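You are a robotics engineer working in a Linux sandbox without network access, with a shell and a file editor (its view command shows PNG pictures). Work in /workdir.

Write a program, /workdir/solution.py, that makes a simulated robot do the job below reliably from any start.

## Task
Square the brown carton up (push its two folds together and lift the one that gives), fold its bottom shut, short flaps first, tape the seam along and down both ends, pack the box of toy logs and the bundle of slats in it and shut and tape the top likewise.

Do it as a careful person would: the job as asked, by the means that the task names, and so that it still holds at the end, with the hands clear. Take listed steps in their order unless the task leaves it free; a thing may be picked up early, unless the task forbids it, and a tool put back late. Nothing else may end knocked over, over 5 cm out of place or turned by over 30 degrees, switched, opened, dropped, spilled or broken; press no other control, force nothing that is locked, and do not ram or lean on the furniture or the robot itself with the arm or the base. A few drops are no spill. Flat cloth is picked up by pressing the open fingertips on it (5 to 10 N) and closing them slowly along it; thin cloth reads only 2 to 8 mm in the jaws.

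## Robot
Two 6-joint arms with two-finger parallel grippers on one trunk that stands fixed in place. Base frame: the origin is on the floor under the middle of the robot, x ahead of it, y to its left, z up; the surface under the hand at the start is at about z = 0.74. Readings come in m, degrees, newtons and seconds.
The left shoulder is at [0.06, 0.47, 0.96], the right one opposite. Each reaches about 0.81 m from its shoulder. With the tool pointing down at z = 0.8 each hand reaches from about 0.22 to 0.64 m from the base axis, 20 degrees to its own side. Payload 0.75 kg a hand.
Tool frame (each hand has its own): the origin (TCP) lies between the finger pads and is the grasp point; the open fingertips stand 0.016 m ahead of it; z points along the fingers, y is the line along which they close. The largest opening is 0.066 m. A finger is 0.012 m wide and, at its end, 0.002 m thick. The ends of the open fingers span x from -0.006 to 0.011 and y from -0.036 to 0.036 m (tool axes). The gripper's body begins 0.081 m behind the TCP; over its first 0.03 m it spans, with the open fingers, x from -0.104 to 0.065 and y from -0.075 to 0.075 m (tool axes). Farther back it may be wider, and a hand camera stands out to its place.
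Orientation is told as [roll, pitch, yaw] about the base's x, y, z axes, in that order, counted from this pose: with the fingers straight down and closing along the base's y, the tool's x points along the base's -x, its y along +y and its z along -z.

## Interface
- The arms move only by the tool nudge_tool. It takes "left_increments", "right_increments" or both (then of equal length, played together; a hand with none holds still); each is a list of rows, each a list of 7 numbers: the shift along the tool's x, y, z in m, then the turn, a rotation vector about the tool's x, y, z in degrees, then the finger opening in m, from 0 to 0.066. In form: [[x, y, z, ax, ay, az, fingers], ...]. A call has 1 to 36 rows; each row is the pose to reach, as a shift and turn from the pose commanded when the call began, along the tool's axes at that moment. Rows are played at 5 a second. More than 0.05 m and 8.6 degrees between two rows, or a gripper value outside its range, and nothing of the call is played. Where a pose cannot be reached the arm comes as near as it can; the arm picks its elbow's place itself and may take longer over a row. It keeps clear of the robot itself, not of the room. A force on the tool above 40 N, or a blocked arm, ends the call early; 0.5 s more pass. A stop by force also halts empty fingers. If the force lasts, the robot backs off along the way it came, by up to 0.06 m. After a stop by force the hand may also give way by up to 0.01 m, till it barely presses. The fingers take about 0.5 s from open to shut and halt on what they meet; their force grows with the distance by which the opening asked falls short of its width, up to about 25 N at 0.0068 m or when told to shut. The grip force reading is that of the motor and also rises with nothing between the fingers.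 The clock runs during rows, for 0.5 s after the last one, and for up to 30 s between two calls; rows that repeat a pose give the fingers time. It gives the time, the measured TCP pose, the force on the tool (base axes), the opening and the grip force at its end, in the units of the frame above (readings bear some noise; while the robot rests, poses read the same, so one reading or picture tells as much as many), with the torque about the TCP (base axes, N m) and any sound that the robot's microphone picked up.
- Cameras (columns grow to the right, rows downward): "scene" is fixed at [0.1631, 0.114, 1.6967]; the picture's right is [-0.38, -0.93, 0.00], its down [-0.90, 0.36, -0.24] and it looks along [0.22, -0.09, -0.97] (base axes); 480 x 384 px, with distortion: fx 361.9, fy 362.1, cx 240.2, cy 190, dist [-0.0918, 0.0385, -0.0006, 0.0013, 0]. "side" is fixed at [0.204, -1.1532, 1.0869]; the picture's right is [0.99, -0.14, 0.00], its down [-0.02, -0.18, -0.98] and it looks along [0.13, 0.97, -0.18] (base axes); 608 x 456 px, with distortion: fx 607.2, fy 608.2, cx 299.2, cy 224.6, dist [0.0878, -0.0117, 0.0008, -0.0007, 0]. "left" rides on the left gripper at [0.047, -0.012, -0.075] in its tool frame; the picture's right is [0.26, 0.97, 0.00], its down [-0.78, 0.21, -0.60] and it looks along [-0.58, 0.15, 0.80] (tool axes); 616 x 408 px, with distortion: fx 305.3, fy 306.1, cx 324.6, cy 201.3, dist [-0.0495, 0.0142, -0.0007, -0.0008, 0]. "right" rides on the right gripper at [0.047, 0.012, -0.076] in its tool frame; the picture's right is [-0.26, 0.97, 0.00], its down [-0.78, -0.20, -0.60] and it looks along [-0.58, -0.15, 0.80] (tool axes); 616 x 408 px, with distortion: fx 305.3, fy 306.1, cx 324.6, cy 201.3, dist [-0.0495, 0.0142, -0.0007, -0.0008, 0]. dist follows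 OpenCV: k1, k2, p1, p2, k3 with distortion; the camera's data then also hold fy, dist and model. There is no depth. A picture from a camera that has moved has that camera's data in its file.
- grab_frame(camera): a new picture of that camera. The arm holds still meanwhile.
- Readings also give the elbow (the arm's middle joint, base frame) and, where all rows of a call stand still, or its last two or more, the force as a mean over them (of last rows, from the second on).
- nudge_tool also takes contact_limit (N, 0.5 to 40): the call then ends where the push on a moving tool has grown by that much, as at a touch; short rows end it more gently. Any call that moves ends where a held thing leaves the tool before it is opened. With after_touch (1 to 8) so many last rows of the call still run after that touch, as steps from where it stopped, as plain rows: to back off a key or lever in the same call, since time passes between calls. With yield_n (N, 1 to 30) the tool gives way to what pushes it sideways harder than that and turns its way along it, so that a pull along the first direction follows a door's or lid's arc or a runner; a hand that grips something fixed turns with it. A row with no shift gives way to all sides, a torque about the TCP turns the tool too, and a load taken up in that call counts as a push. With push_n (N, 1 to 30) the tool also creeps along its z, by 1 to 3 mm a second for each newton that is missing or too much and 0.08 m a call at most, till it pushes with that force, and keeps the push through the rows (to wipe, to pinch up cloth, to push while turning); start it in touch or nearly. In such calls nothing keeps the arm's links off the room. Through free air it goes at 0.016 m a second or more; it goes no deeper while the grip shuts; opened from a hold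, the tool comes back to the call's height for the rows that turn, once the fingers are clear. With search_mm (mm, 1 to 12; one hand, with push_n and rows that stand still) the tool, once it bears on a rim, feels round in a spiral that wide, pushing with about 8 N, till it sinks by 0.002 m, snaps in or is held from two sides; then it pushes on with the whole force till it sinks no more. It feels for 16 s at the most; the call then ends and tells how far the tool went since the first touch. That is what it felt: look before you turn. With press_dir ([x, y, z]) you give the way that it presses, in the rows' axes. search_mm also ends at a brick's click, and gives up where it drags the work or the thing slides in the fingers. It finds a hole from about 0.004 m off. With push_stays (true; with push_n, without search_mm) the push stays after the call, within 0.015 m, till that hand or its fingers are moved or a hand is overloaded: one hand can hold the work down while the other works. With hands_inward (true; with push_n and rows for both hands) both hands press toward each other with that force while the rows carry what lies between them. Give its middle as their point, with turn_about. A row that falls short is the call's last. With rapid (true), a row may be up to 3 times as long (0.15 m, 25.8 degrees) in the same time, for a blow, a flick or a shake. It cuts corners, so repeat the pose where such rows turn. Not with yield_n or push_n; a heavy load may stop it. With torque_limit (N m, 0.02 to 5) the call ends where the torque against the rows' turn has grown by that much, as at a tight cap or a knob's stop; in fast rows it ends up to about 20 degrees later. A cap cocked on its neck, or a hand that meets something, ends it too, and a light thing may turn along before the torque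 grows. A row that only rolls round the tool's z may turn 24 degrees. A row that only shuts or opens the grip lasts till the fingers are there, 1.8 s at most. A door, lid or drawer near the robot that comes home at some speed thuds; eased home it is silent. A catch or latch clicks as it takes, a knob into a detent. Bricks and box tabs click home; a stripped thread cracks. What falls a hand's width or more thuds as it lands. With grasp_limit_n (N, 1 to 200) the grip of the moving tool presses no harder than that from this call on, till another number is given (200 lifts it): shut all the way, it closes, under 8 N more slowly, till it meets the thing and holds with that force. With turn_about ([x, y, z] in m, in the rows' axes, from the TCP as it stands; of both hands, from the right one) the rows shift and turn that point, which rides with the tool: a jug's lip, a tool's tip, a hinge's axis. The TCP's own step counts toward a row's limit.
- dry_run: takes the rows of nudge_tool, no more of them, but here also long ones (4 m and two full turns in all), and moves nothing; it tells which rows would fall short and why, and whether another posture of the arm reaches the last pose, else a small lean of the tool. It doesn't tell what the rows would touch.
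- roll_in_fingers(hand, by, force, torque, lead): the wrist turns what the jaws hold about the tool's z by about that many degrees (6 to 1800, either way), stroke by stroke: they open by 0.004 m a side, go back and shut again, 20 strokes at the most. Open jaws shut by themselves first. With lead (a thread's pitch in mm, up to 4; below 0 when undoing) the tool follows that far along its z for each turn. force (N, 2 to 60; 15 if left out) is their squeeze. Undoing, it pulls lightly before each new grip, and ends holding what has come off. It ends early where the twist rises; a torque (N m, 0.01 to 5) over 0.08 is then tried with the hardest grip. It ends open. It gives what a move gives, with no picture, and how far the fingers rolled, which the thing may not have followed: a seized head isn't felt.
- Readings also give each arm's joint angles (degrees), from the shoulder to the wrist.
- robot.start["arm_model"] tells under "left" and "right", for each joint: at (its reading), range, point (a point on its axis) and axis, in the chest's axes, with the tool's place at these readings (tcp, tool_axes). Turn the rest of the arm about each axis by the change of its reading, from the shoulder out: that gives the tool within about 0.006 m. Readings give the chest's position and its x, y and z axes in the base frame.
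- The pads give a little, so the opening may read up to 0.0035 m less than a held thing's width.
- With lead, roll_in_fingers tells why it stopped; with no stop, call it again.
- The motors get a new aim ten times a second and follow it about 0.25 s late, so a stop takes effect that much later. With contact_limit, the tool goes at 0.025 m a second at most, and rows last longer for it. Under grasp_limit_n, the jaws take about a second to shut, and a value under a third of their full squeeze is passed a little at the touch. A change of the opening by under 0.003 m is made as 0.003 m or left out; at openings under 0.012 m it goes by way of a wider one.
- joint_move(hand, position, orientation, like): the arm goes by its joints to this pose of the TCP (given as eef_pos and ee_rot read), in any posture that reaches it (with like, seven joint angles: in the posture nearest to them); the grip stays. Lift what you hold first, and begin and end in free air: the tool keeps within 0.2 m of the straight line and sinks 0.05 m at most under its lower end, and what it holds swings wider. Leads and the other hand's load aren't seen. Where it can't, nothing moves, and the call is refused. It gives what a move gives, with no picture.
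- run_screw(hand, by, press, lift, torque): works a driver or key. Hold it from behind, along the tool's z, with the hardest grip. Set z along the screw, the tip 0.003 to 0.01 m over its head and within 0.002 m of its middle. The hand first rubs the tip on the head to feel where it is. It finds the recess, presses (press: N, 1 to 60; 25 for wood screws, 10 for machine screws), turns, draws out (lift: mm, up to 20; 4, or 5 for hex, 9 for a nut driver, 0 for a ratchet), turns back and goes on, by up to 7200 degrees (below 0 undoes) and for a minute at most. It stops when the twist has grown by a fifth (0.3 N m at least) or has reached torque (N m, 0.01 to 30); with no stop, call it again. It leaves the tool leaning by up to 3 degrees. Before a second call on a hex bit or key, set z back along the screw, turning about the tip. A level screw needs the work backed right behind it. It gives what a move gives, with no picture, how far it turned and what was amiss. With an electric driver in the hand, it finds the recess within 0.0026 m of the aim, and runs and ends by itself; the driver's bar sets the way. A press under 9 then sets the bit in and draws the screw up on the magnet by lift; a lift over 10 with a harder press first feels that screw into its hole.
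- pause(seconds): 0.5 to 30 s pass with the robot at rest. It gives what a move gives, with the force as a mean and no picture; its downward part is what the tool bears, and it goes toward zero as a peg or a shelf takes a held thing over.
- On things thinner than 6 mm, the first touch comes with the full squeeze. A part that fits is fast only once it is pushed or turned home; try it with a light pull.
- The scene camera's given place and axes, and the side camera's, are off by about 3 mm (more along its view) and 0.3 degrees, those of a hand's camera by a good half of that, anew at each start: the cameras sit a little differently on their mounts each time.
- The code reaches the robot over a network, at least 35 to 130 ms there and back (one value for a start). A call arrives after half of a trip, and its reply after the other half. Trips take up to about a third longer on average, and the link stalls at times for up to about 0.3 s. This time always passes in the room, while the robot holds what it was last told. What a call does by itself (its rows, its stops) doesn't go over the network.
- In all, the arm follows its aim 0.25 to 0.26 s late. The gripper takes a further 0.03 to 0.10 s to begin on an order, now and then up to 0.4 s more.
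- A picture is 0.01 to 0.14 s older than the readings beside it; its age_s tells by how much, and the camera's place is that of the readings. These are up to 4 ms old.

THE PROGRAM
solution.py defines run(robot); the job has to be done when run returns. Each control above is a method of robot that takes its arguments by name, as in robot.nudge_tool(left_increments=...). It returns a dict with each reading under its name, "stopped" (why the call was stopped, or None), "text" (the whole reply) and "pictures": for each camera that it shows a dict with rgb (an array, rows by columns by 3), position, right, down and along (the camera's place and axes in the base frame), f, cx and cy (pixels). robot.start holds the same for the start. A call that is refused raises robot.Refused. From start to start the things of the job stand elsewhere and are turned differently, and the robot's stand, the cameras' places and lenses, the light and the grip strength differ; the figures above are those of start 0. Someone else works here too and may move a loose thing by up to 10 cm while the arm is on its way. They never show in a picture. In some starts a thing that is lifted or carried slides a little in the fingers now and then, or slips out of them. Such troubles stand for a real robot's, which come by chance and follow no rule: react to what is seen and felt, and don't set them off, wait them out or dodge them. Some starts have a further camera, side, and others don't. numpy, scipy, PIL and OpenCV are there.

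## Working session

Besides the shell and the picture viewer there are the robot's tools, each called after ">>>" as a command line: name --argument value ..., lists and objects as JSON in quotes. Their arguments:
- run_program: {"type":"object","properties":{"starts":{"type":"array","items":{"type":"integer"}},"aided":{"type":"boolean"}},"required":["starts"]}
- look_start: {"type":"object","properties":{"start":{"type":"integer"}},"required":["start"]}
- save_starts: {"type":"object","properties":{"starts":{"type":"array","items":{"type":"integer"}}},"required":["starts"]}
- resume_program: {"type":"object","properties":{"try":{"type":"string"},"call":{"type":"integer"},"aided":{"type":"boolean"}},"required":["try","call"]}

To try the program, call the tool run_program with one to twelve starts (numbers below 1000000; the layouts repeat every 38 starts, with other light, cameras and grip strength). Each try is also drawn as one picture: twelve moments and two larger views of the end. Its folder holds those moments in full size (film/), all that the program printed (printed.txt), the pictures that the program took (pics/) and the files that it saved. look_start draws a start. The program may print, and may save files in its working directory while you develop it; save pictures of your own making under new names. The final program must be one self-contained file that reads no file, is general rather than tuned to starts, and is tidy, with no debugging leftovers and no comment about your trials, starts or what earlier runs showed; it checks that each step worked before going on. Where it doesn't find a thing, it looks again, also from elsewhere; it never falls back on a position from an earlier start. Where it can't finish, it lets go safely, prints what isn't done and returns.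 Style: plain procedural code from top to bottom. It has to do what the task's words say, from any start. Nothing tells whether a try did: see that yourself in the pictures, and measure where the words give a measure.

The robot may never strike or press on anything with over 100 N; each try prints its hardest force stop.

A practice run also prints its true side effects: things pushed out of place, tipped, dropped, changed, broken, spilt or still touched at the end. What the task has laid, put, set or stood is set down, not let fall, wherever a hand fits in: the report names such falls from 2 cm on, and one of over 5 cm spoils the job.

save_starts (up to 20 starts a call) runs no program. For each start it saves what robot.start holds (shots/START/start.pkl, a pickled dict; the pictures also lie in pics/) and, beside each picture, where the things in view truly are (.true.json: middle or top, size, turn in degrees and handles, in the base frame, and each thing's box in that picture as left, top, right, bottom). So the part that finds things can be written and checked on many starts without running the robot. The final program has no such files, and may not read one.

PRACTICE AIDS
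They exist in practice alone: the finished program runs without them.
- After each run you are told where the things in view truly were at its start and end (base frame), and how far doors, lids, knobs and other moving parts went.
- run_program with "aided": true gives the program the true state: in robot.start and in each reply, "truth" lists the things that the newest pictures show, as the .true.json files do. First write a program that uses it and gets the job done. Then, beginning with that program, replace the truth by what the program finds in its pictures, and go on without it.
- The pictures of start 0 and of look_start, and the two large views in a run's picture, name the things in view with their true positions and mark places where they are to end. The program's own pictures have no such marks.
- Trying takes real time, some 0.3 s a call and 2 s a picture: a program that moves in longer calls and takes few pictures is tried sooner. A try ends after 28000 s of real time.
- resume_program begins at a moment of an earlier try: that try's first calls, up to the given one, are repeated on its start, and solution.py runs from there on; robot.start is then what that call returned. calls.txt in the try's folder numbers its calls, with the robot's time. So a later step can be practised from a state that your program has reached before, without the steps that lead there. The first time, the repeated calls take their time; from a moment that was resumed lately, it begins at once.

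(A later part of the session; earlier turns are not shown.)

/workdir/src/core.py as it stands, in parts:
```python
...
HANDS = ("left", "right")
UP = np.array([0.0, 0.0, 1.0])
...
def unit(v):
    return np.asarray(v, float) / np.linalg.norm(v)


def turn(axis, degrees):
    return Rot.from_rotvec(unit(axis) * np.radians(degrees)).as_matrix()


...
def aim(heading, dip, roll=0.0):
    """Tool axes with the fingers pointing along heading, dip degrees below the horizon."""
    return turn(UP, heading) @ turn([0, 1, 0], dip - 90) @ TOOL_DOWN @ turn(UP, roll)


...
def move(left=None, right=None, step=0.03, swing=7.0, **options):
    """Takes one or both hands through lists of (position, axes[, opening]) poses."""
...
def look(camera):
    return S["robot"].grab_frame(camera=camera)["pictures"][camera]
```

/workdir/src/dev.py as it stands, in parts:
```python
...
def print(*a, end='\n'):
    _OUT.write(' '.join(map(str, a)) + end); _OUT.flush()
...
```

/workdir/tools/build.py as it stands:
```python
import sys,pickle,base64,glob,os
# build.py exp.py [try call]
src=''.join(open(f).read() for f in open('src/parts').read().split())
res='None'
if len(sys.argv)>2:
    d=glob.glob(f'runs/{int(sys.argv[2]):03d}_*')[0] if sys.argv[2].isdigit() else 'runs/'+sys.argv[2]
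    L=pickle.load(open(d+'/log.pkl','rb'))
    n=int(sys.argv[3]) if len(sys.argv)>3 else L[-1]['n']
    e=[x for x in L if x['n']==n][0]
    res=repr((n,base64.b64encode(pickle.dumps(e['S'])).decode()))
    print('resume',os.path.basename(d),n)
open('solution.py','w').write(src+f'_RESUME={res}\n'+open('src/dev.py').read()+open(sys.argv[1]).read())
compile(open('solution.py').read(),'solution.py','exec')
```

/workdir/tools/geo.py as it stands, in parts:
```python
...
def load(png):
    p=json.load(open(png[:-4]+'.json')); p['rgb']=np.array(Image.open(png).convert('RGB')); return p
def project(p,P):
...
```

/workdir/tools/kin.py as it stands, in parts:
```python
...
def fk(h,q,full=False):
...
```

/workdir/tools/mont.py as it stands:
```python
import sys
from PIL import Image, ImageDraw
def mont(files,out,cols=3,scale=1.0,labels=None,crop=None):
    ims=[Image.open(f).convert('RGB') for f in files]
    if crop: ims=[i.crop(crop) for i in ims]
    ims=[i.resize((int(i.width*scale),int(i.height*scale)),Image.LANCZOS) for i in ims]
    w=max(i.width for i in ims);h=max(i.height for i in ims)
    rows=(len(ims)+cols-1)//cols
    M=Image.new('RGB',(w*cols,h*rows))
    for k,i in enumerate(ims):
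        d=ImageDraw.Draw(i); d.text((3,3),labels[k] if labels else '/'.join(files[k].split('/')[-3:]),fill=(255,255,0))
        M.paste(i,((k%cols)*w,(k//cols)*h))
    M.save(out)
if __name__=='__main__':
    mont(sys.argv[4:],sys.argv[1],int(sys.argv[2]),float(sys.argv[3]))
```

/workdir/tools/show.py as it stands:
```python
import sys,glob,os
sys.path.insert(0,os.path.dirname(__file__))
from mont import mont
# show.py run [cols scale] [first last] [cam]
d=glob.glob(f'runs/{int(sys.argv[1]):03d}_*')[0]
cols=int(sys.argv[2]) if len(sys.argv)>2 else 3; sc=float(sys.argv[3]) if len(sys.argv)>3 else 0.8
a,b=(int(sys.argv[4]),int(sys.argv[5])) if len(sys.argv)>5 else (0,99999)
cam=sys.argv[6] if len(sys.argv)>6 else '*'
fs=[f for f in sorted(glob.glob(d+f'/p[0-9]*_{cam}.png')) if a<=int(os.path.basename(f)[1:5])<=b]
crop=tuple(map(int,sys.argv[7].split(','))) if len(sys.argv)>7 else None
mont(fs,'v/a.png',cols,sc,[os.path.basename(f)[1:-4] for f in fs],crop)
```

View /workdir/v/a.png

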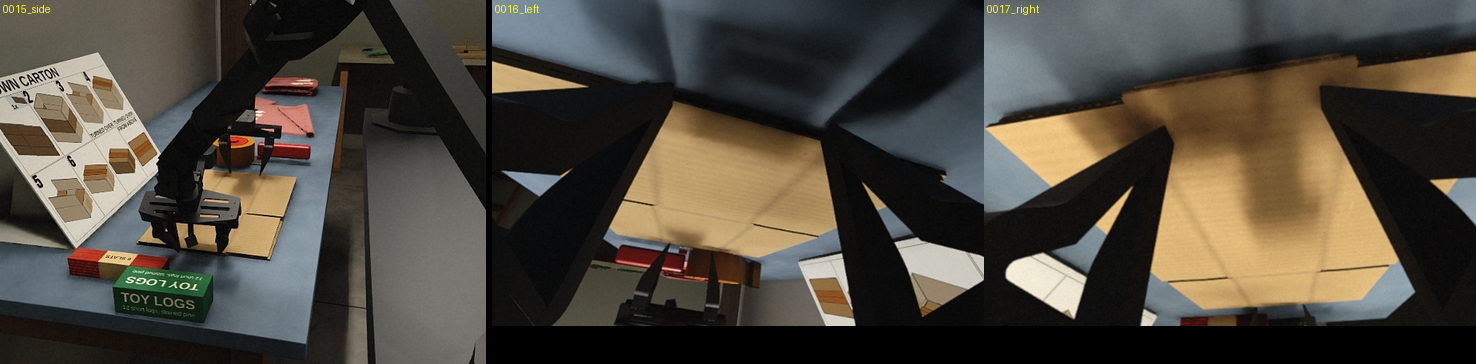

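```bash
cd /workdir; python3 - <<'E'
import sys; sys.path.insert(0,'tools')
from geo import *
L=pickle.load(open('runs/005_start2/log.pkl','rb'))
print([ (t['name'],t.get('box')) for t in L[-1]['reply']['truth']][:6])
ims=[]
for s in (0,2,4,9,16,23):
  for h in ('left','right'):
    p=load(f'shots/{s}/pics/000_{h}.png'); im=p['rgb'].copy()
    T={t['name']:t for t in json.load(open(f'shots/{s}/pics/000_scene.true.json'))['things']}
    T.update({t['name']:t for t in json.load(open(f'shots/{s}/pics/000_{h}.true.json'))['things']})
    c=T['brown carton']; a=np.radians(c['yaw']); u=np.array([np.cos(a),np.sin(a),0]); v=np.array([-u[1],u[0],0])
    P=[np.array(c['centre'])+u*i+v*j+[0,0,0.01] for i,j in[(-.105,-.116),(.245,-.116),(.245,.116),(-.105,.116),(-.105,-.116)]]
    P=np.vstack([np.linspace(P[i],P[i+1],30) for i in range(4)])
    for q in project(p,P):
        if np.isfinite(q).all() and abs(q).max()<2000: cv2.circle(im,tuple(int(x) for x in q),2,(255,0,255),-1)
    for n in ('box of toy logs','bundle of slats'):
        c=T[n]; a=np.radians(c['yaw']); u=np.array([np.cos(a),np.sin(a),0]); v=np.array([-u[1],u[0],0])
        P=[np.array(c['centre'])+u*i*c['size'][0]/2+v*j*c['size'][1]/2+[0,0,c['size'][2]/2] for i,j in[(-1,-1),(1,-1),(1,1),(-1,1)]]
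        q=project(p,np.array(P))
        if np.isfinite(q).all() and abs(q).max()<2000: cv2.polylines(im,[q.astype(np.int32)],True,(0,255,255),1)
    ims.append(cv2.resize(im,None,fx=.65,fy=.65,interpolation=cv2.INTER_AREA))
Image.fromarray(np.vstack([np.hstack(ims[i*4:i*4+4]) for i in range(3)])).save('v/a.png')
E
```

```text
[('brown carton', None), ('box of toy logs', None), ('brown carton inside', None), ('bundle of slats', None), ('brown carton right wall', None), ('brown carton left wall', None)]
```

View /workdir/v/a.png

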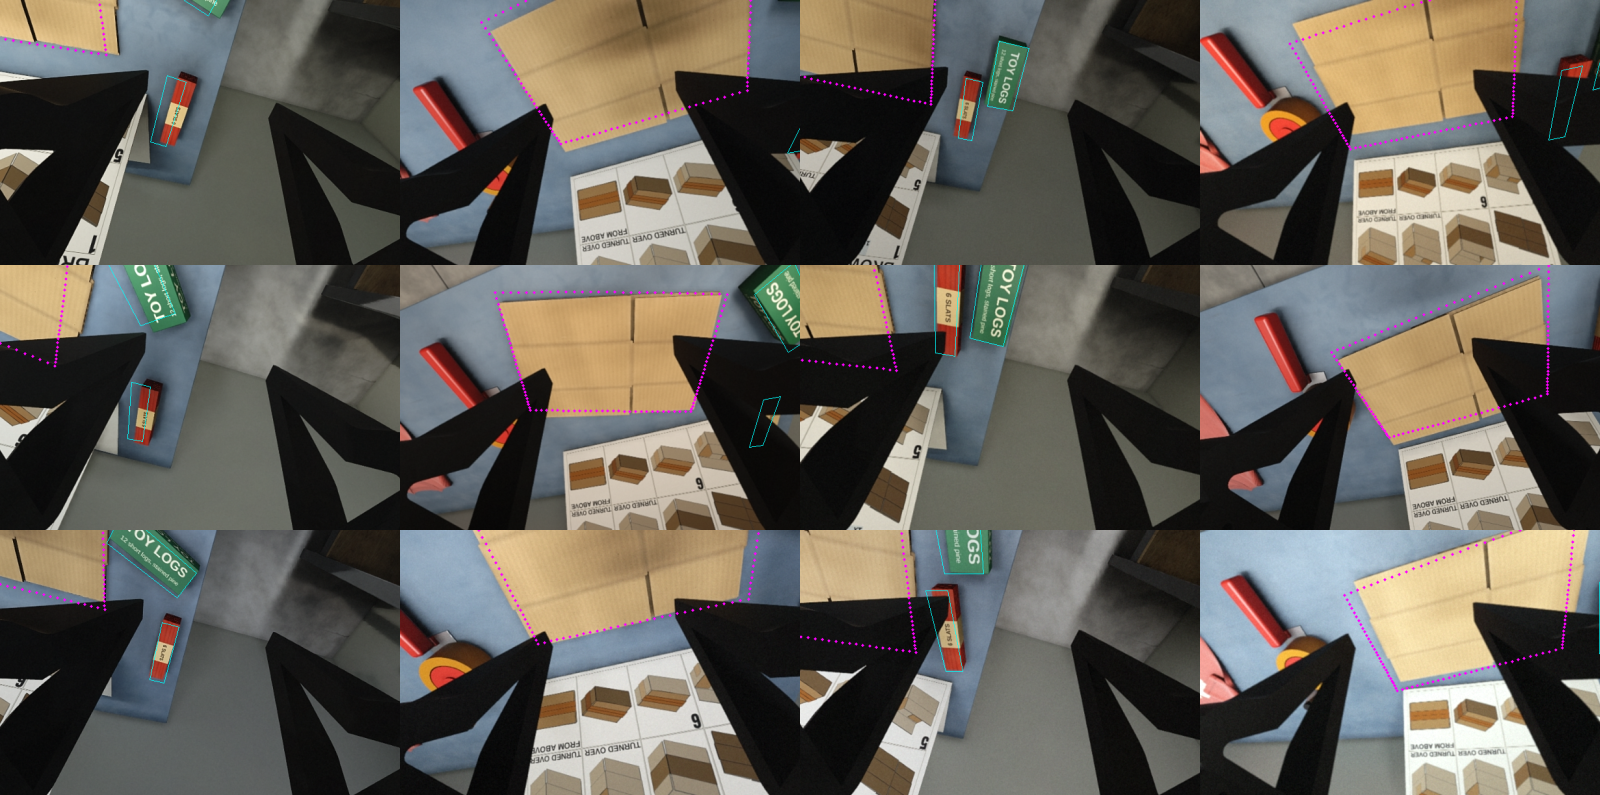

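```bash
cd /workdir; cat > exp/e2.py <<'E'
import sys
def campose(h,p,target,roll):
    # tool axes so that the camera looks at target (aim above the picture's middle)
    v=unit(np.array(target)-p)
    hd=np.degrees(np.arctan2(v[1],v[0])); dip=-np.degrees(np.arcsin(v[2]))
    R=aim(hd,dip)@turn(UP,roll)
    a=unit([-0.45,0.12 if h=='left' else -0.12,0.88])
    q=Rot.align_vectors([[0,0,1.]],[a])[0].as_matrix()
    return R@q
def experiment():
    rng=np.random.default_rng(1)
    c=np.array([0.70,-0.08,0.86])
    for k in range(22):
        g={}
        for h,s in (('left',1),('right',-1)):
            p=np.array([rng.uniform(0.30,0.48),s*rng.uniform(0.12,0.33)-(0.0 if s>0 else 0.03),rng.uniform(0.88,1.08)])
            roll=rng.uniform(-100,100) if k%2 else rng.uniform(-25,25)
            if abs(roll)>40: p[2]=max(p[2],0.95)
            g[h]=(p,campose(h,p,c,roll))
        move(step=0.045,swing=8.4,**g)
        look('left');look('right')
        if k%5==4:
            d=rng.normal(size=3); d=unit(d)*0.03; t=turn(rng.normal(size=3),8)
            for sg in(1,-1):
                move(**{h:[(g[h][0]+sg*d,(t if sg>0 else t.T)@g[h][1]),g[h]] for h in HANDS})
                look('left');look('right')
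E
python3 tools/build.py exp/e2.py
```

```text
(no output)
```

>>> run_program --starts '[2,4,23]'

```text
start 2: the program ran to its end; ended at 59 s after 90 calls; force stops 0; side effects: none; picture: runs/006_start2/film.png
truly, at the start (base frame, m): brown carton middle [0.437, -0.01, 0.742], turned -90.0 degrees; box of toy logs middle [0.446, 0.238, 0.761], turned 2.0 degrees; brown carton inside top [0.397, -0.01, 0.813], turned -90.0 degrees; bundle of slats middle [0.542, 0.18, 0.755], turned 0.0 degrees; brown carton front bottom flap middle [0.356, -0.01, 0.742], turned to 0.0 degrees (shut 90.0, open 0.0); brown carton left bottom flap middle [0.36, 0.025, 0.748], turned to 0.0 degrees (shut 90.0, open 0.0); brown carton back bottom flap middle [0.356, -0.15, 0.751], turned to 0.0 degrees (shut 90.0, open 0.0); brown carton left wall middle [0.437, 0.025, 0.748], turned to 2.0 degrees (shut 90.0, open 0.0); brown carton back wall middle [0.437, -0.15, 0.751], turned to 178.0 degrees (shut 90.0, open 0.0); brown carton left top flap middle [0.514, 0.025, 0.748], turned to 0.0 degrees (shut 90.0, open 0.0); brown carton front top flap middle [0.518, -0.01, 0.742], turned to 0.0 degrees (shut 90.0, open 0.0); brown carton back top flap middle [0.518, -0.15, 0.751], turned to 0.0 degrees (shut 90.0, open 0.0); red tape gun middle [0.456, -0.364, 0.769], turned 0.0 degrees; carton leaflet middle [0.741, -0.08, 0.873], turned -90.0 degrees
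truly, at the end (base frame, m): brown carton middle [0.437, -0.01, 0.742], turned -90.0 degrees; box of toy logs middle [0.446, 0.238, 0.761], turned 2.0 degrees; brown carton inside top [0.397, -0.01, 0.813], turned -90.0 degrees; bundle of slats middle [0.542, 0.18, 0.755], turned 0.0 degrees; brown carton back bottom flap middle [0.356, -0.15, 0.751], turned to 0.0 degrees (shut 90.0, open 0.0); brown carton back wall middle [0.437, -0.15, 0.751], turned to 178.0 degrees (shut 90.0, open 0.0); brown carton back top flap middle [0.518, -0.15, 0.751], turned to 0.0 degrees (shut 90.0, open 0.0); brown carton front bottom flap middle [0.356, -0.01, 0.742], turned to 0.0 degrees (shut 90.0, open 0.0); brown carton left bottom flap middle [0.36, 0.025, 0.748], turned to 0.0 degrees (shut 90.0, open 0.0); brown carton left wall middle [0.437, 0.025, 0.748], turned to 2.0 degrees (shut 90.0, open 0.0); brown carton front top flap middle [0.518, -0.01, 0.742], turned to 0.0 degrees (shut 90.0, open 0.0); brown carton left top flap middle [0.514, 0.025, 0.748], turned to 0.0 degrees (shut 90.0, open 0.0); red tape gun middle [0.456, -0.364, 0.769], turned 0.0 degrees; carton leaflet middle [0.741, -0.08, 0.873], turned -90.0 degrees
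truly, parts that move: brown carton front bottom flap turns from 90 (shut) to 0 (open) degrees: 0 at the start, 0 to 0 on the way, 0 at the end; brown carton left bottom flap turns from 90 (shut) to 0 (open) degrees: 0 at the start, 0 to 0 on the way, 0 at the end; brown carton back bottom flap turns from 90 (shut) to 0 (open) degrees: 0 at the start, 0 to 0 on the way, 0 at the end; brown carton left wall turns from 90 (shut) to 0 (open) degrees: 2 at the start, 2 to 2 on the way, 2 at the end; brown carton back wall turns from 90 (shut) to 0 (open) degrees: 178 at the start, 178 to 178 on the way, 178 at the end; brown carton left top flap turns from 90 (shut) to 0 (open) degrees: 0 at the start, 0 to 0 on the way, 0 at the end; brown carton front top flap turns from 90 (shut) to 0 (open) degrees: 0 at the start, 0 to 0 on the way, 0 at the end; brown carton back top flap turns from 90 (shut) to 0 (open) degrees: 0 at the start, 0 to 0 on the way, 0 at the end

start 4: the program ran to its end; ended at 57 s after 90 calls; force stops 0; side effects: none; picture: runs/006_start4/film.png
truly, at the start (base frame, m): brown carton middle [0.465, -0.077, 0.742], turned -105.0 degrees; box of toy logs middle [0.419, 0.133, 0.761], turned -147.0 degrees; brown carton inside top [0.427, -0.067, 0.813], turned -105.0 degrees; bundle of slats middle [0.667, 0.146, 0.755], turned 178.0 degrees; brown carton back bottom flap middle [0.35, -0.191, 0.751], turned to 0.0 degrees (shut 90.0, open 0.0); brown carton front bottom flap middle [0.387, -0.056, 0.742], turned to 0.0 degrees (shut 90.0, open 0.0); brown carton left bottom flap middle [0.4, -0.023, 0.748], turned to 0.0 degrees (shut 90.0, open 0.0); brown carton right bottom flap middle [0.345, -0.226, 0.744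], turned to -0.0 degrees (shut 90.0, open 0.0); brown carton back wall middle [0.429, -0.212, 0.751], turned to 178.0 degrees (shut 90.0, open 0.0); brown carton left wall middle [0.474, -0.043, 0.748], turned to 2.0 degrees (shut 90.0, open 0.0); brown carton back top flap middle [0.507, -0.234, 0.751], turned to 0.0 degrees (shut 90.0, open 0.0); brown carton front top flap middle [0.544, -0.099, 0.742], turned to 0.0 degrees (shut 90.0, open 0.0); brown carton left top flap middle [0.549, -0.064, 0.748], turned to 0.0 degrees (shut 90.0, open 0.0); red tape gun middle [0.462, -0.408, 0.769], turned -1.0 degrees; carton leaflet middle [0.741, -0.13, 0.873], turned -90.0 degrees
truly, at the end (base frame, m): brown carton middle [0.465, -0.077, 0.742], turned -105.0 degrees; box of toy logs middle [0.419, 0.133, 0.761], turned -147.0 degrees; brown carton inside top [0.427, -0.067, 0.813], turned -105.0 degrees; bundle of slats middle [0.667, 0.146, 0.755], turned 178.0 degrees; brown carton back wall middle [0.429, -0.212, 0.751], turned to 178.0 degrees (shut 90.0, open 0.0); brown carton back bottom flap middle [0.35, -0.191, 0.751], turned to 0.0 degrees (shut 90.0, open 0.0); brown carton right bottom flap middle [0.345, -0.226, 0.744], turned to -0.0 degrees (shut 90.0, open 0.0); brown carton back top flap middle [0.507, -0.234, 0.751], turned to 0.0 degrees (shut 90.0, open 0.0); brown carton front bottom flap middle [0.387, -0.056, 0.742], turned to 0.0 degrees (shut 90.0, open 0.0); brown carton left wall middle [0.474, -0.043, 0.748], turned to 2.0 degrees (shut 90.0, open 0.0); brown carton left bottom flap middle [0.4, -0.023, 0.748], turned to 0.0 degrees (shut 90.0, open 0.0); brown carton front top flap middle [0.544, -0.099, 0.742], turned to 0.0 degrees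 (shut 90.0, open 0.0); brown carton left top flap middle [0.549, -0.064, 0.748], turned to 0.0 degrees (shut 90.0, open 0.0); red tape gun middle [0.462, -0.408, 0.769], turned -1.0 degrees; carton leaflet middle [0.741, -0.13, 0.873], turned -90.0 degrees
truly, parts that move: brown carton back bottom flap turns from 90 (shut) to 0 (open) degrees: 0 at the start, 0 to 0 on the way, 0 at the end; brown carton front bottom flap turns from 90 (shut) to 0 (open) degrees: 0 at the start, 0 to 0 on the way, 0 at the end; brown carton left bottom flap turns from 90 (shut) to 0 (open) degrees: 0 at the start, 0 to 0 on the way, 0 at the end; brown carton right bottom flap turns from 90 (shut) to 0 (open) degrees: -0 at the start, -0 to -0 on the way, -0 at the end; brown carton back wall turns from 90 (shut) to 0 (open) degrees: 178 at the start, 178 to 178 on the way, 178 at the end; brown carton left wall turns from 90 (shut) to 0 (open) degrees: 2 at the start, 2 to 2 on the way, 2 at the end; brown carton back top flap turns from 90 (shut) to 0 (open) degrees: 0 at the start, 0 to 0 on the way, 0 at the end; brown carton front top flap turns from 90 (shut) to 0 (open) degrees: 0 at the start, 0 to 0 on the way, 0 at the end

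start 23: the program ran to its end; ended at 58 s after 90 calls; force stops 0; side effects: none; picture: runs/006_start23/film.png
truly, at the start (base frame, m): brown carton middle [0.459, 0.027, 0.742], turned -85.0 degrees; box of toy logs middle [0.336, 0.201, 0.761], turned 15.0 degrees; brown carton inside top [0.419, 0.023, 0.813], turned -85.0 degrees; bundle of slats middle [0.505, 0.199, 0.755], turned -165.0 degrees; brown carton back bottom flap middle [0.391, -0.12, 0.751], turned to 0.0 degrees (shut 90.0, open 0.0); brown carton back wall middle [0.472, -0.113, 0.751], turned to 178.0 degrees (shut 90.0, open 0.0); brown carton front bottom flap middle [0.378, 0.019, 0.742], turned to 0.0 degrees (shut 90.0, open 0.0); brown carton left bottom flap middle [0.378, 0.054, 0.748], turned to 0.0 degrees (shut 90.0, open 0.0); brown carton left wall middle [0.455, 0.062, 0.748], turned to 2.0 degrees (shut 90.0, open 0.0); brown carton back top flap middle [0.553, -0.105, 0.751], turned to 0.0 degrees (shut 90.0, open 0.0); brown carton left top flap middle [0.532, 0.069, 0.748], turned to 0.0 degrees (shut 90.0, open 0.0); brown carton front top flap middle [0.54, 0.034, 0.742], turned to 0.0 degrees (shut 90.0, open 0.0); red tape gun middle [0.466, -0.391, 0.769], turned 4.0 degrees; carton leaflet middle [0.73, 0.004, 0.873], turned -91.0 degrees
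truly, at the end (base frame, m): brown carton middle [0.459, 0.027, 0.742], turned -85.0 degrees; box of toy logs middle [0.336, 0.201, 0.761], turned 15.0 degrees; brown carton inside top [0.419, 0.023, 0.813], turned -85.0 degrees; bundle of slats middle [0.505, 0.199, 0.755], turned -165.0 degrees; brown carton back bottom flap middle [0.391, -0.12, 0.751], turned to 0.0 degrees (shut 90.0, open 0.0); brown carton back wall middle [0.472, -0.113, 0.751], turned to 178.0 degrees (shut 90.0, open 0.0); brown carton back top flap middle [0.553, -0.105, 0.751], turned to 0.0 degrees (shut 90.0, open 0.0); brown carton front bottom flap middle [0.378, 0.019, 0.742], turned to 0.0 degrees (shut 90.0, open 0.0); brown carton left bottom flap middle [0.378, 0.054, 0.748], turned to 0.0 degrees (shut 90.0, open 0.0); brown carton left wall middle [0.455, 0.062, 0.748], turned to 2.0 degrees (shut 90.0, open 0.0); red tape gun middle [0.466, -0.391, 0.769], turned 4.0 degrees; brown carton front top flap middle [0.54, 0.034, 0.742], turned to 0.0 degrees (shut 90.0, open 0.0); brown carton left top flap middle [0.532, 0.069, 0.748], turned to 0.0 degrees (shut 90.0, open 0.0); carton leaflet middle [0.73, 0.004, 0.873], turned -91.0 degrees
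truly, parts that move: brown carton back bottom flap turns from 90 (shut) to 0 (open) degrees: 0 at the start, 0 to 0 on the way, 0 at the end; brown carton back wall turns from 90 (shut) to 0 (open) degrees: 178 at the start, 178 to 178 on the way, 178 at the end; brown carton front bottom flap turns from 90 (shut) to 0 (open) degrees: 0 at the start, 0 to 0 on the way, 0 at the end; brown carton left bottom flap turns from 90 (shut) to 0 (open) degrees: 0 at the start, 0 to 0 on the way, 0 at the end; brown carton left wall turns from 90 (shut) to 0 (open) degrees: 2 at the start, 2 to 2 on the way, 2 at the end; brown carton back top flap turns from 90 (shut) to 0 (open) degrees: 0 at the start, 0 to 0 on the way, 0 at the end; brown carton left top flap turns from 90 (shut) to 0 (open) degrees: 0 at the start, 0 to 0 on the way, 0 at the end; brown carton front top flap turns from 90 (shut) to 0 (open) degrees: 0 at the start, 0 to 0 on the way, 0 at the end
```

```bash
cd /workdir; ls runs; cat runs/006*/log.txt | cut -c1-230 | head -20; python3 tools/show.py 6 6 0.45 0 36
```

```text
003_start2
004_start2
005_start2
006_start2
006_start23
006_start4
#1 t3.1 nudge | l [392 318 915] e[ 0 -2  6] F[1 0 3] w66.1 | r [ 356 -238 1044] e[ 0  1 -1] F[6 6 3] w66.1
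#4 t5.5 nudge | l [ 395  128 1030] e[-4  2  0] F[-5  6 -3] w66.1 | r [ 362 -314  950] e[2 1 9] F[1 1 2] w66.1
#7 t7.5 nudge | l [350 173 955] e[ 26 -32  34] F[ 6 -6 -1] w66.1 | r [ 418 -234  973] e[-17 -25  -4] F[-8 -4 -1] w66.1 left hand out of reach, approached as far as the arm can: row 4 (row 4: the arm can't take that pose from this 
#10 t10.9 nudge | l [ 500  229 1039] e[ 27 -43  50] F[-10   1  -3] w66.1 | r [ 322 -379  978] e[ -7 -25  -5] F[6 6 1] w66.1
#13 t13.2 nudge | l [ 445  238 1047] e[ 33 -45  44] F[ 8 -3  3] w66.1 | r [ 295 -295  959] e[-12 -34 -13] F[-3 -6 -1] w66.1
#16 t14.8 nudge | l [ 441  237 1041] e[ 29 -46  38] F[ 0  0 -6] w66.1 | r [ 296 -294  959] e[-11 -33 -13] F[-2 -6 -1] w66.1
#19 t16.3 nudge | l [ 444  239 1050] e[ 32 -45  47] F[ 8 -3  3] w66.1 | r [ 296 -289  959] e[-11 -28 -13] F[2 7 0] w66.1
#22 t18.0 nudge | l [ 438  239 1032] e[ 46 -39  82] F[ 9 -4  2] w66.1 | r [ 318 -303  956] e[-105   12    6] F[-5 -3  0] w66.1 right hand out of reach, approached as far as the arm can: row 3 (row 3: the arm can't take that pose f
#25 t21.0 nudge | l [ 447  110 1165] e[112 -27 114] F[-10  10 -10] w66.1 | r [ 370 -263  918] e[-87 -14 -17] F[-2 -6  4] w66.1
#28 t24.7 nudge | l [ 504  247 1106] e[ 87 -24  59] F[12 -2  2] w66.1 | r [ 209 -251  926] e[-129   33 -116] F[ 2  8 -3] w66.1
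#31 t27.1 nudge | l [ 439  191 1154] e[112 -30  95] F[ 0  0 -5] w66.1 | r [ 301 -171  850] e[-105  -16 -164] F[-1 -6  4] w66.1
#34 t30.2 nudge | l [ 499  268 1086] e[ 50 -38  74] F[ 2 -1  4] w66.1 | r [ 303 -160  894] e[-136   34 -152] F[ 0 -3  5] w66.1 right hand out of reach, approached as far as the arm can: row 12 (row 12: the arm would meet the robot
#37 t31.8 nudge | l [ 504  267 1070] e[ 55 -39  57] F[12 -2  2] w66.1 | r [ 303 -162  894] e[-135   32 -152] F[ 0 -6  5] w66.1
#40 t33.0 nudge | l [ 492  276 1075] e[ 44 -30  63] F[12 -2  0] w66.1 | r [ 303 -161  894] e[-135   33 -153] F[ 0 -6  4] w66.1 right hand out of reach, approached as far as the arm can: row 1 (row 1: the arm would meet the robot's
#43 t34.3 nudge | l [ 469  229 1067] e[ 98 108 134] F[11 -2  1] w66.1 | r [ 298 -184  873] e[-21  99 -83] F[10 12 -7] w66.1 right hand out of reach, approached as far as the arm can: row 3 (row 3: the arm would meet the robot's bo
#46 t35.2 nudge | l [ 475  241 1076] e[57 31 23] F[-10   0  -4] w66.1 | r [ 298 -183  876] e[-148   39 -113] F[ 0 -6  4] w66.1 right hand out of reach, approached as far as the arm can: row 1 (row 1: the arm would meet the robot's
#49 t36.2 nudge | l [ 475  224 1066] e[ -4  53 135] F[ 3 -1  3] w66.1 | r [ 297 -184  876] e[ -49  126 -144] F[4 0 0] w66.1 right hand out of reach, approached as far as the arm can: row 1 (row 1: the arm would meet the robot's bo
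#52 t38.0 nudge | l [ 434  275 1178] e[ 66  67 165] F[ 0 -1 -6] w66.1 | r [ 327 -152  904] e[ -79  175 -121] F[-1 -3 -4] w66.1
#55 t39.3 nudge | l [ 402  253 1130] e[ 21  56 228] F[ 9 -2  4] w66.1 | r [ 354 -182  862] e[  3  33 -81] F[0 4 2] w66.1 right hand out of reach, approached as far as the arm can: row 3 (row 3: the arm would meet the robot's body;
#58 t40.8 nudge | l [ 402  249 1128] e[ 21  52 226] F[ 5 -1 -1] w66.1 | r [ 355 -181  860] e[  4  35 -82] F[1 2 2] w66.1 right hand out of reach, approached as far as the arm can: row 4 (row 4: the arm would meet the robot's body;
```

View /workdir/v/a.png

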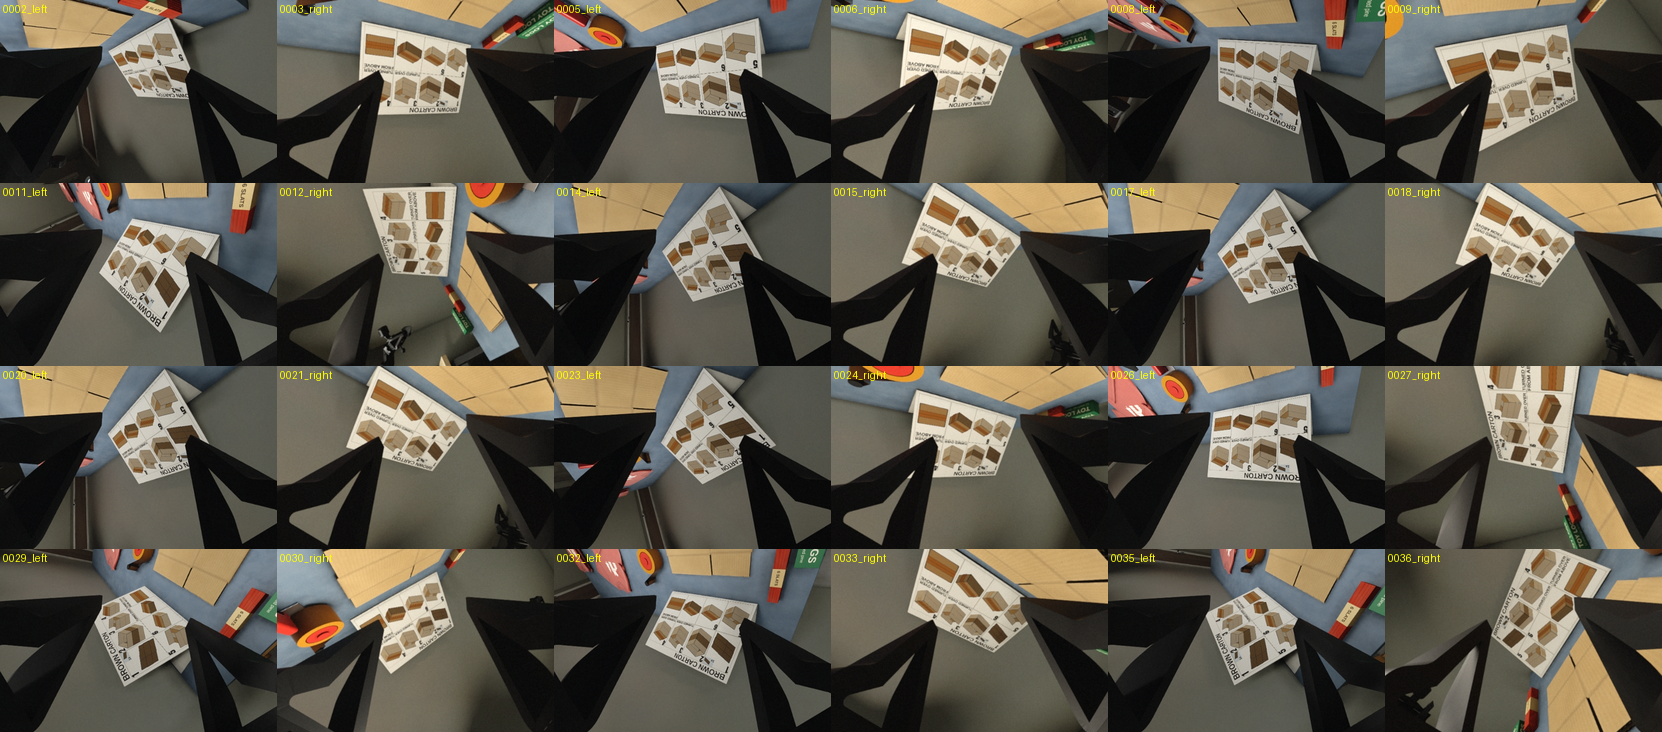

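```bash
cd /workdir; cat > tools/leaf.py <<'E'
import sys; sys.path.insert(0,'tools')
from geo import *
import glob,os
from scipy.optimize import least_squares
from scipy.spatial.transform import Rotation as Rot
LEAF={2:([0.741,-0.08],-90.),4:([0.741,-0.13],-90.),23:([0.73,0.004],-91.),8:([0.741,-0.13],-90.),9:([0.715,-0.038],-84.),0:([0.663,-0.061],-84.)}
def frame(s):
    c,y=LEAF[s]; a=np.radians(y); u=np.array([np.cos(a),np.sin(a),0]); v=np.array([-u[1],u[0],0])
    o=np.array([*c,0.7415])-0.0965*v
    e=v*0.134+np.array([0,0,0.2645]); e/=np.linalg.norm(e)
    return o,u,e
RES=0.001
def rect(p,s):
    o,u,e=frame(s)
    A,B=np.meshgrid(np.arange(-0.23,0.23,RES),np.arange(0.32,-0.02,-RES))
    uv=np.nan_to_num(project(p,o+A[...,None]*u+B[...,None]*e),nan=-1).astype(np.float32)
    return cv2.remap(p['rgb'],uv[...,0],uv[...,1],cv2.INTER_CUBIC)
if __name__=='__main__':
    ims=[]
    for s in (2,4,23):
      for c in ('scene','side'):
        im=rect(load(f'shots/{s}/pics/000_{c}.png'),s).copy(); cv2.rectangle(im,(20,23),(440,320),(255,0,0),1); ims.append(im)
    Image.fromarray(np.vstack([np.hstack(ims[::2]),np.hstack(ims[1::2])])).save('v/a.png')
E
python3 tools/leaf.py
```

```text
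(no output)
```

View /workdir/v/a.png

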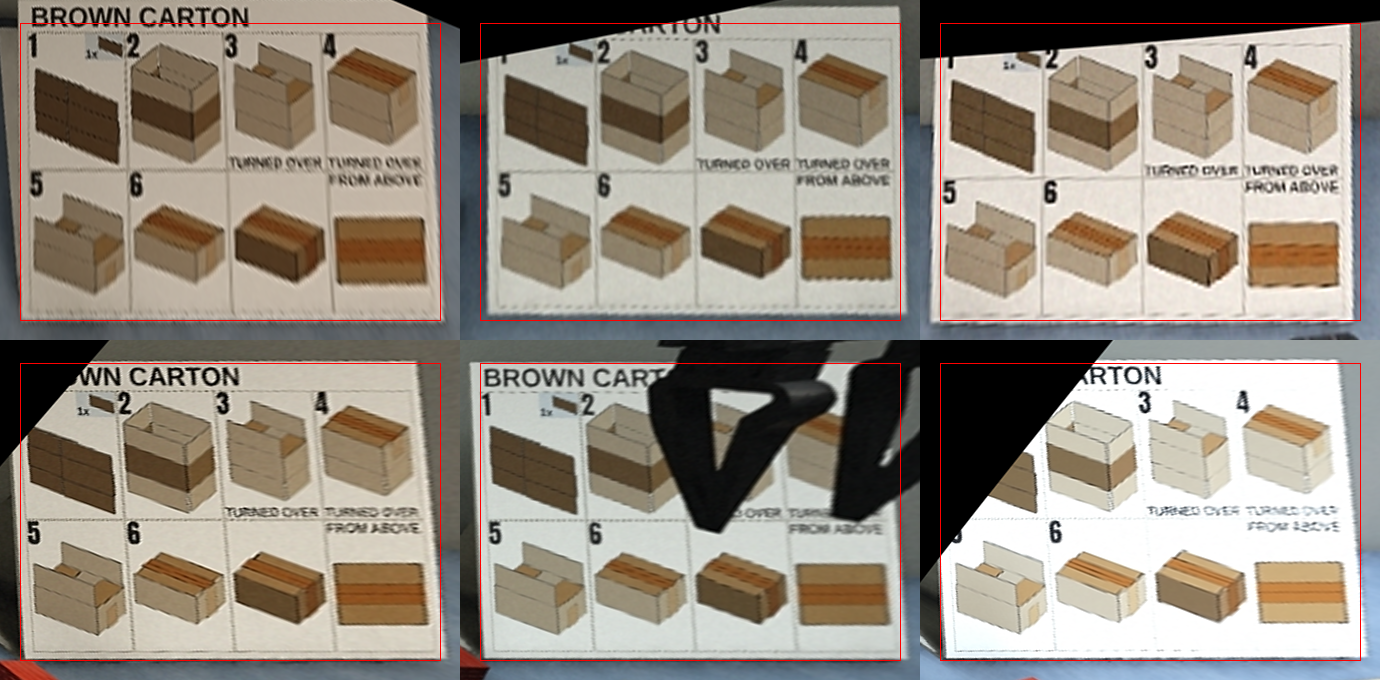

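```bash
cd /workdir; sed -i 's/e=v\*0.134+np.array(\[0,0,0.2645\])/e=v*0.1255+np.array([0,0,0.269])/' tools/leaf.py; cat > tools/leaf2.py <<'E'
import sys; sys.path.insert(0,'tools')
from leaf import *
sift=cv2.SIFT_create(3000,contrastThreshold=0.02)
def gray(a): return cv2.cvtColor(a,cv2.COLOR_RGB2GRAY)
def setpose(p,x,p0):
    q=dict(p); R=Rot.from_rotvec(x[:3]).as_matrix()
    for k in('right','down','along'): q[k]=R@np.array(p0[k])
    q['position']=np.array(p0['position'])+x[3:]; return q
def solve(p,s,ref):
    k0,d0=sift.detectAndCompute(gray(ref),None)
    q=p;x=np.zeros(6)
    o,u,e=frame(s)
    f=lambda pt:o+(pt[:,:1]*RES-0.23)*u+(0.32-pt[:,1:]*RES)*e
    for it in range(3):
        im=rect(q,s)
        k,d=sift.detectAndCompute(gray(im),None)
        if d is None or len(k)<10: return None
        m=[a for a,b in cv2.BFMatcher().knnMatch(d,d0,k=2) if a.distance<0.8*b.distance]
        if len(m)<10: return None
        a=np.array([k[i.queryIdx].pt for i in m]);b=np.array([k0[i.trainIdx].pt for i in m])
        H,inl=cv2.findHomography(a,b,cv2.RANSAC,2.5)
        if H is None or inl.sum()<15: return None
        inl=inl.ravel()>0
        uv=project(q,f(a[inl]));P=f(b[inl])
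        r=least_squares(lambda x:(project(setpose(p,x,p),P)-uv).ravel(),x,loss='soft_l1',f_scale=0.3); x=r.x
        q=setpose(p,x,p)
    return q,x,uv,P,np.std(r.fun)
ref=rect(load('shots/4/pics/000_scene.png'),4)
for rnd in range(2):
    out=[];st=[]
    for s in (2,4,23):
        L={e['n']:e for e in pickle.load(open(f'runs/006_start{s}/log.pkl','rb'))}
        for f in sorted(glob.glob(f'runs/006_start{s}/p0*.png')):
            n=int(os.path.basename(f)[1:5]);h=f.split('_')[-1][:-4]
            p=load(f); r=solve(p,s,ref)
            if r is None: continue
            m=max(k for k in L if k<n and 'time_s' in L[k]['reply']); rep=L[m]['reply']
            prev=[k for k in L if k<m and 'time_s' in L[k]['reply']]
            out.append(dict(s=s,h=h,n=n,x=r[1],uv=r[2],P=r[3],sd=r[4],q=rep[h+'_joint angles'],F=rep[h+'_ft_force'],M=rep[h+'_moment'],pos=rep[h+'_eef_pos'],rot=rep[h+'_ee_rot'],cam={k:v for k,v in p.items() if k!='rgb'}))
            st.append(rect(r[0],s))
        if rnd==0: break
    ref=np.median(st,0).astype(np.uint8)
    print(len(out),np.median([len(o['uv']) for o in out]),np.median([o['sd'] for o in out]))
Image.fromarray(ref).resize((1380,1020),Image.LANCZOS).save('v/a.png'); Image.fromarray(ref).save('tools/leafref.png')
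pickle.dump(out,open('tools/cal.pkl','wb'))
E
python3 tools/leaf2.py
cat > tools/leaf3.py <<'E'
import sys; sys.path.insert(0,'tools')
from leaf import *
from kin import fk
np.set_printoptions(precision=2,suppress=True,linewidth=200)
D=pickle.load(open('tools/cal.pkl','rb'))
def model(o,x,mode):
    h=o['h'];q=np.array(o['q'])[[0,1,3,4,5,6]]
    p0,R0,el,wr=fk(h,q,True)
    dq=x[:6].copy()
    if mode>=2:
        J=[];
        for j in range(6):
            d=np.zeros(6);d[j]=0.01; p1,R1,e1,w1=fk(h,q+d,True)
            m=(0.5*(p1-0.11*R1[:,2]-0.02*R1[:,0]-p0+0.11*R0[:,2]+0.02*R0[:,0])+0.6*((e1+w1)/2-(el+wr)/2)+0.4*(e1-el))[2]/np.radians(0.01)*-9.8
            J.append(m)
        J=np.array(J)
        dq=dq+x[12:18]*J+x[18:24]*np.tanh(J/0.03)
    p1,R1=fk(h,q+dq)
    R1=R1@Rot.from_rotvec(x[6:9],degrees=True).as_matrix(); p1=p1+R1@x[9:12]*0.001
    c=dict(o['cam']); Rd=R1@R0.T
    for k in('right','down','along'): c[k]=Rd@np.array(c[k])
    c['position']=p1+Rd@(np.array(c['position'])-p0)
    return c,p1-p0,Rd
for s in (2,4,23):
  for h in('left','right'):
    O=[o for o in D if o['s']==s and o['h']==h and len(o['uv'])>40]
    for mode in (1,2):
        def res(x):
            r=[(project(model(o,x,mode)[0],o['P'][::5])-o['uv'][::5]).ravel() for o in O]
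            return np.concatenate(r+[x[:6]*0.3,x[6:9]*3,x[9:12]*1,x[12:]*0.5])
        r=least_squares(res,np.zeros(24),loss='soft_l1')
        e=[np.linalg.norm((project(model(o,r.x,mode)[0],o['P'])-o['uv']).mean(0)) for o in O]
        print(s,h,mode,len(O),'px',np.round(np.mean(e),2),np.round(np.max(e),2),'dq',r.x[:6],'cam',r.x[6:12], *(['flex',r.x[12:18],'bl',r.x[18:]] if mode>1 else []))
    print('   tcp err mm',np.mean([model(o,r.x,mode)[1] for o in O],0)*1000,np.std([model(o,r.x,mode)[1] for o in O],0)*1000)
E
python3 tools/leaf3.py
```

```text
60 148.5 0.8217832753368435
180 170.0 0.5186301892465119
2 left 1 30 px 0.56 1.46 dq [ 0.33 -1.49  0.51  0.15  0.07  1.11] cam [-1.51 -1.29 -0.01 10.52 -5.68  0.89]
2 left 2 30 px 0.5 1.09 dq [ 0.21 -1.72  0.8  -0.02 -0.07  1.04] cam [-1.85 -1.02 -0.01  9.91 -9.91  1.19] flex [-0.    0.12 -0.09 -1.05 -0.09  8.42] bl [-0.   -0.57  0.28  0.07 -0.02 -0.12]
   tcp err mm [-17.4   -4.82  11.17] [2.18 4.85 7.21]
2 right 1 30 px 1.29 5.14 dq [ 1.31 -2.46  1.6  -4.46 -0.22 -1.92] cam [  2.94   0.9   -0.02  -1.08  18.36 -11.01]
2 right 2 30 px 1.11 4.59 dq [ 1.4  -2.22  1.44 -4.33 -0.28 -1.4 ] cam [  2.75   1.18  -0.02  -3.38  18.34 -10.82] flex [-0.    0.13 -0.   -0.46 -0.41  3.84] bl [ 0.   -0.71  0.49 -0.26 -0.19 -0.04]
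   tcp err mm [-19.9    8.22   5.27] [4.65 7.57 7.95]
4 left 1 30 px 0.64 1.73 dq [-1.36 -2.04  0.75  5.04 -0.46 -2.65] cam [-1.34 -1.25  0.02 13.61 -4.59 -2.25]
4 left 2 30 px 0.49 1.09 dq [-1.51 -2.66  1.29  4.89 -0.65 -2.65] cam [-1.72 -1.02  0.02 12.86 -9.41 -1.47] flex [-0.    0.18 -0.1  -0.77  0.1   3.17] bl [-0.   -0.81  0.44  0.01 -0.02  0.19]
   tcp err mm [-18.52   2.02  24.6 ] [ 5.43  6.23 11.72]
4 right 1 30 px 1.56 5.58 dq [-0.64 -2.46  1.16  1.3   0.22  1.52] cam [ 2.59  0.06  0.01  4.62 19.05 -9.99]
4 right 2 30 px 1.3 3.4 dq [-0.6  -2.79  1.36  1.4   0.03  1.51] cam [ 2.2   0.46  0.01  2.19 17.34 -9.8 ] flex [-0.    0.23  0.07 -0.26 -0.01  0.29] bl [ 0.   -0.83  0.47 -0.45 -0.26 -0.37]
   tcp err mm [-13.59 -13.7    2.03] [ 5.72 10.95  7.86]
23 left 1 30 px 0.67 1.29 dq [ 0.02 -1.7   0.87  1.52 -0.8   0.5 ] cam [-1.12 -0.89 -0.01  6.33 -4.72  0.23]
23 left 2 30 px 0.51 0.95 dq [-0.17 -2.43  1.56  1.42 -1.02  0.49] cam [-1.38 -0.61 -0.01  4.43 -8.75  2.48] flex [-0.    0.18 -0.18 -0.4   0.23  5.53] bl [-0.   -0.76  0.53  0.03 -0.    0.01]
   tcp err mm [-12.25  -5.25  14.4 ] [2.13 3.87 6.56]
23 right 1 30 px 0.98 4.72 dq [ 0.9  -2.52  1.32 -3.4   1.37 -2.78] cam [ 2.32  0.73 -0.03 -0.75 12.55 -6.13]
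23 right 2 30 px 0.88 2.84 dq [ 0.98 -2.01  1.01 -3.26  1.38 -2.43] cam [ 2.27  0.86 -0.02 -2.26 13.11 -6.43] flex [ 0.    0.1   0.03 -1.72 -0.35  9.52] bl [ 0.   -0.65  0.35  0.07 -0.24 -0.59]
   tcp err mm [-13.49   3.88  10.71] [4.23 6.02 5.83]
```

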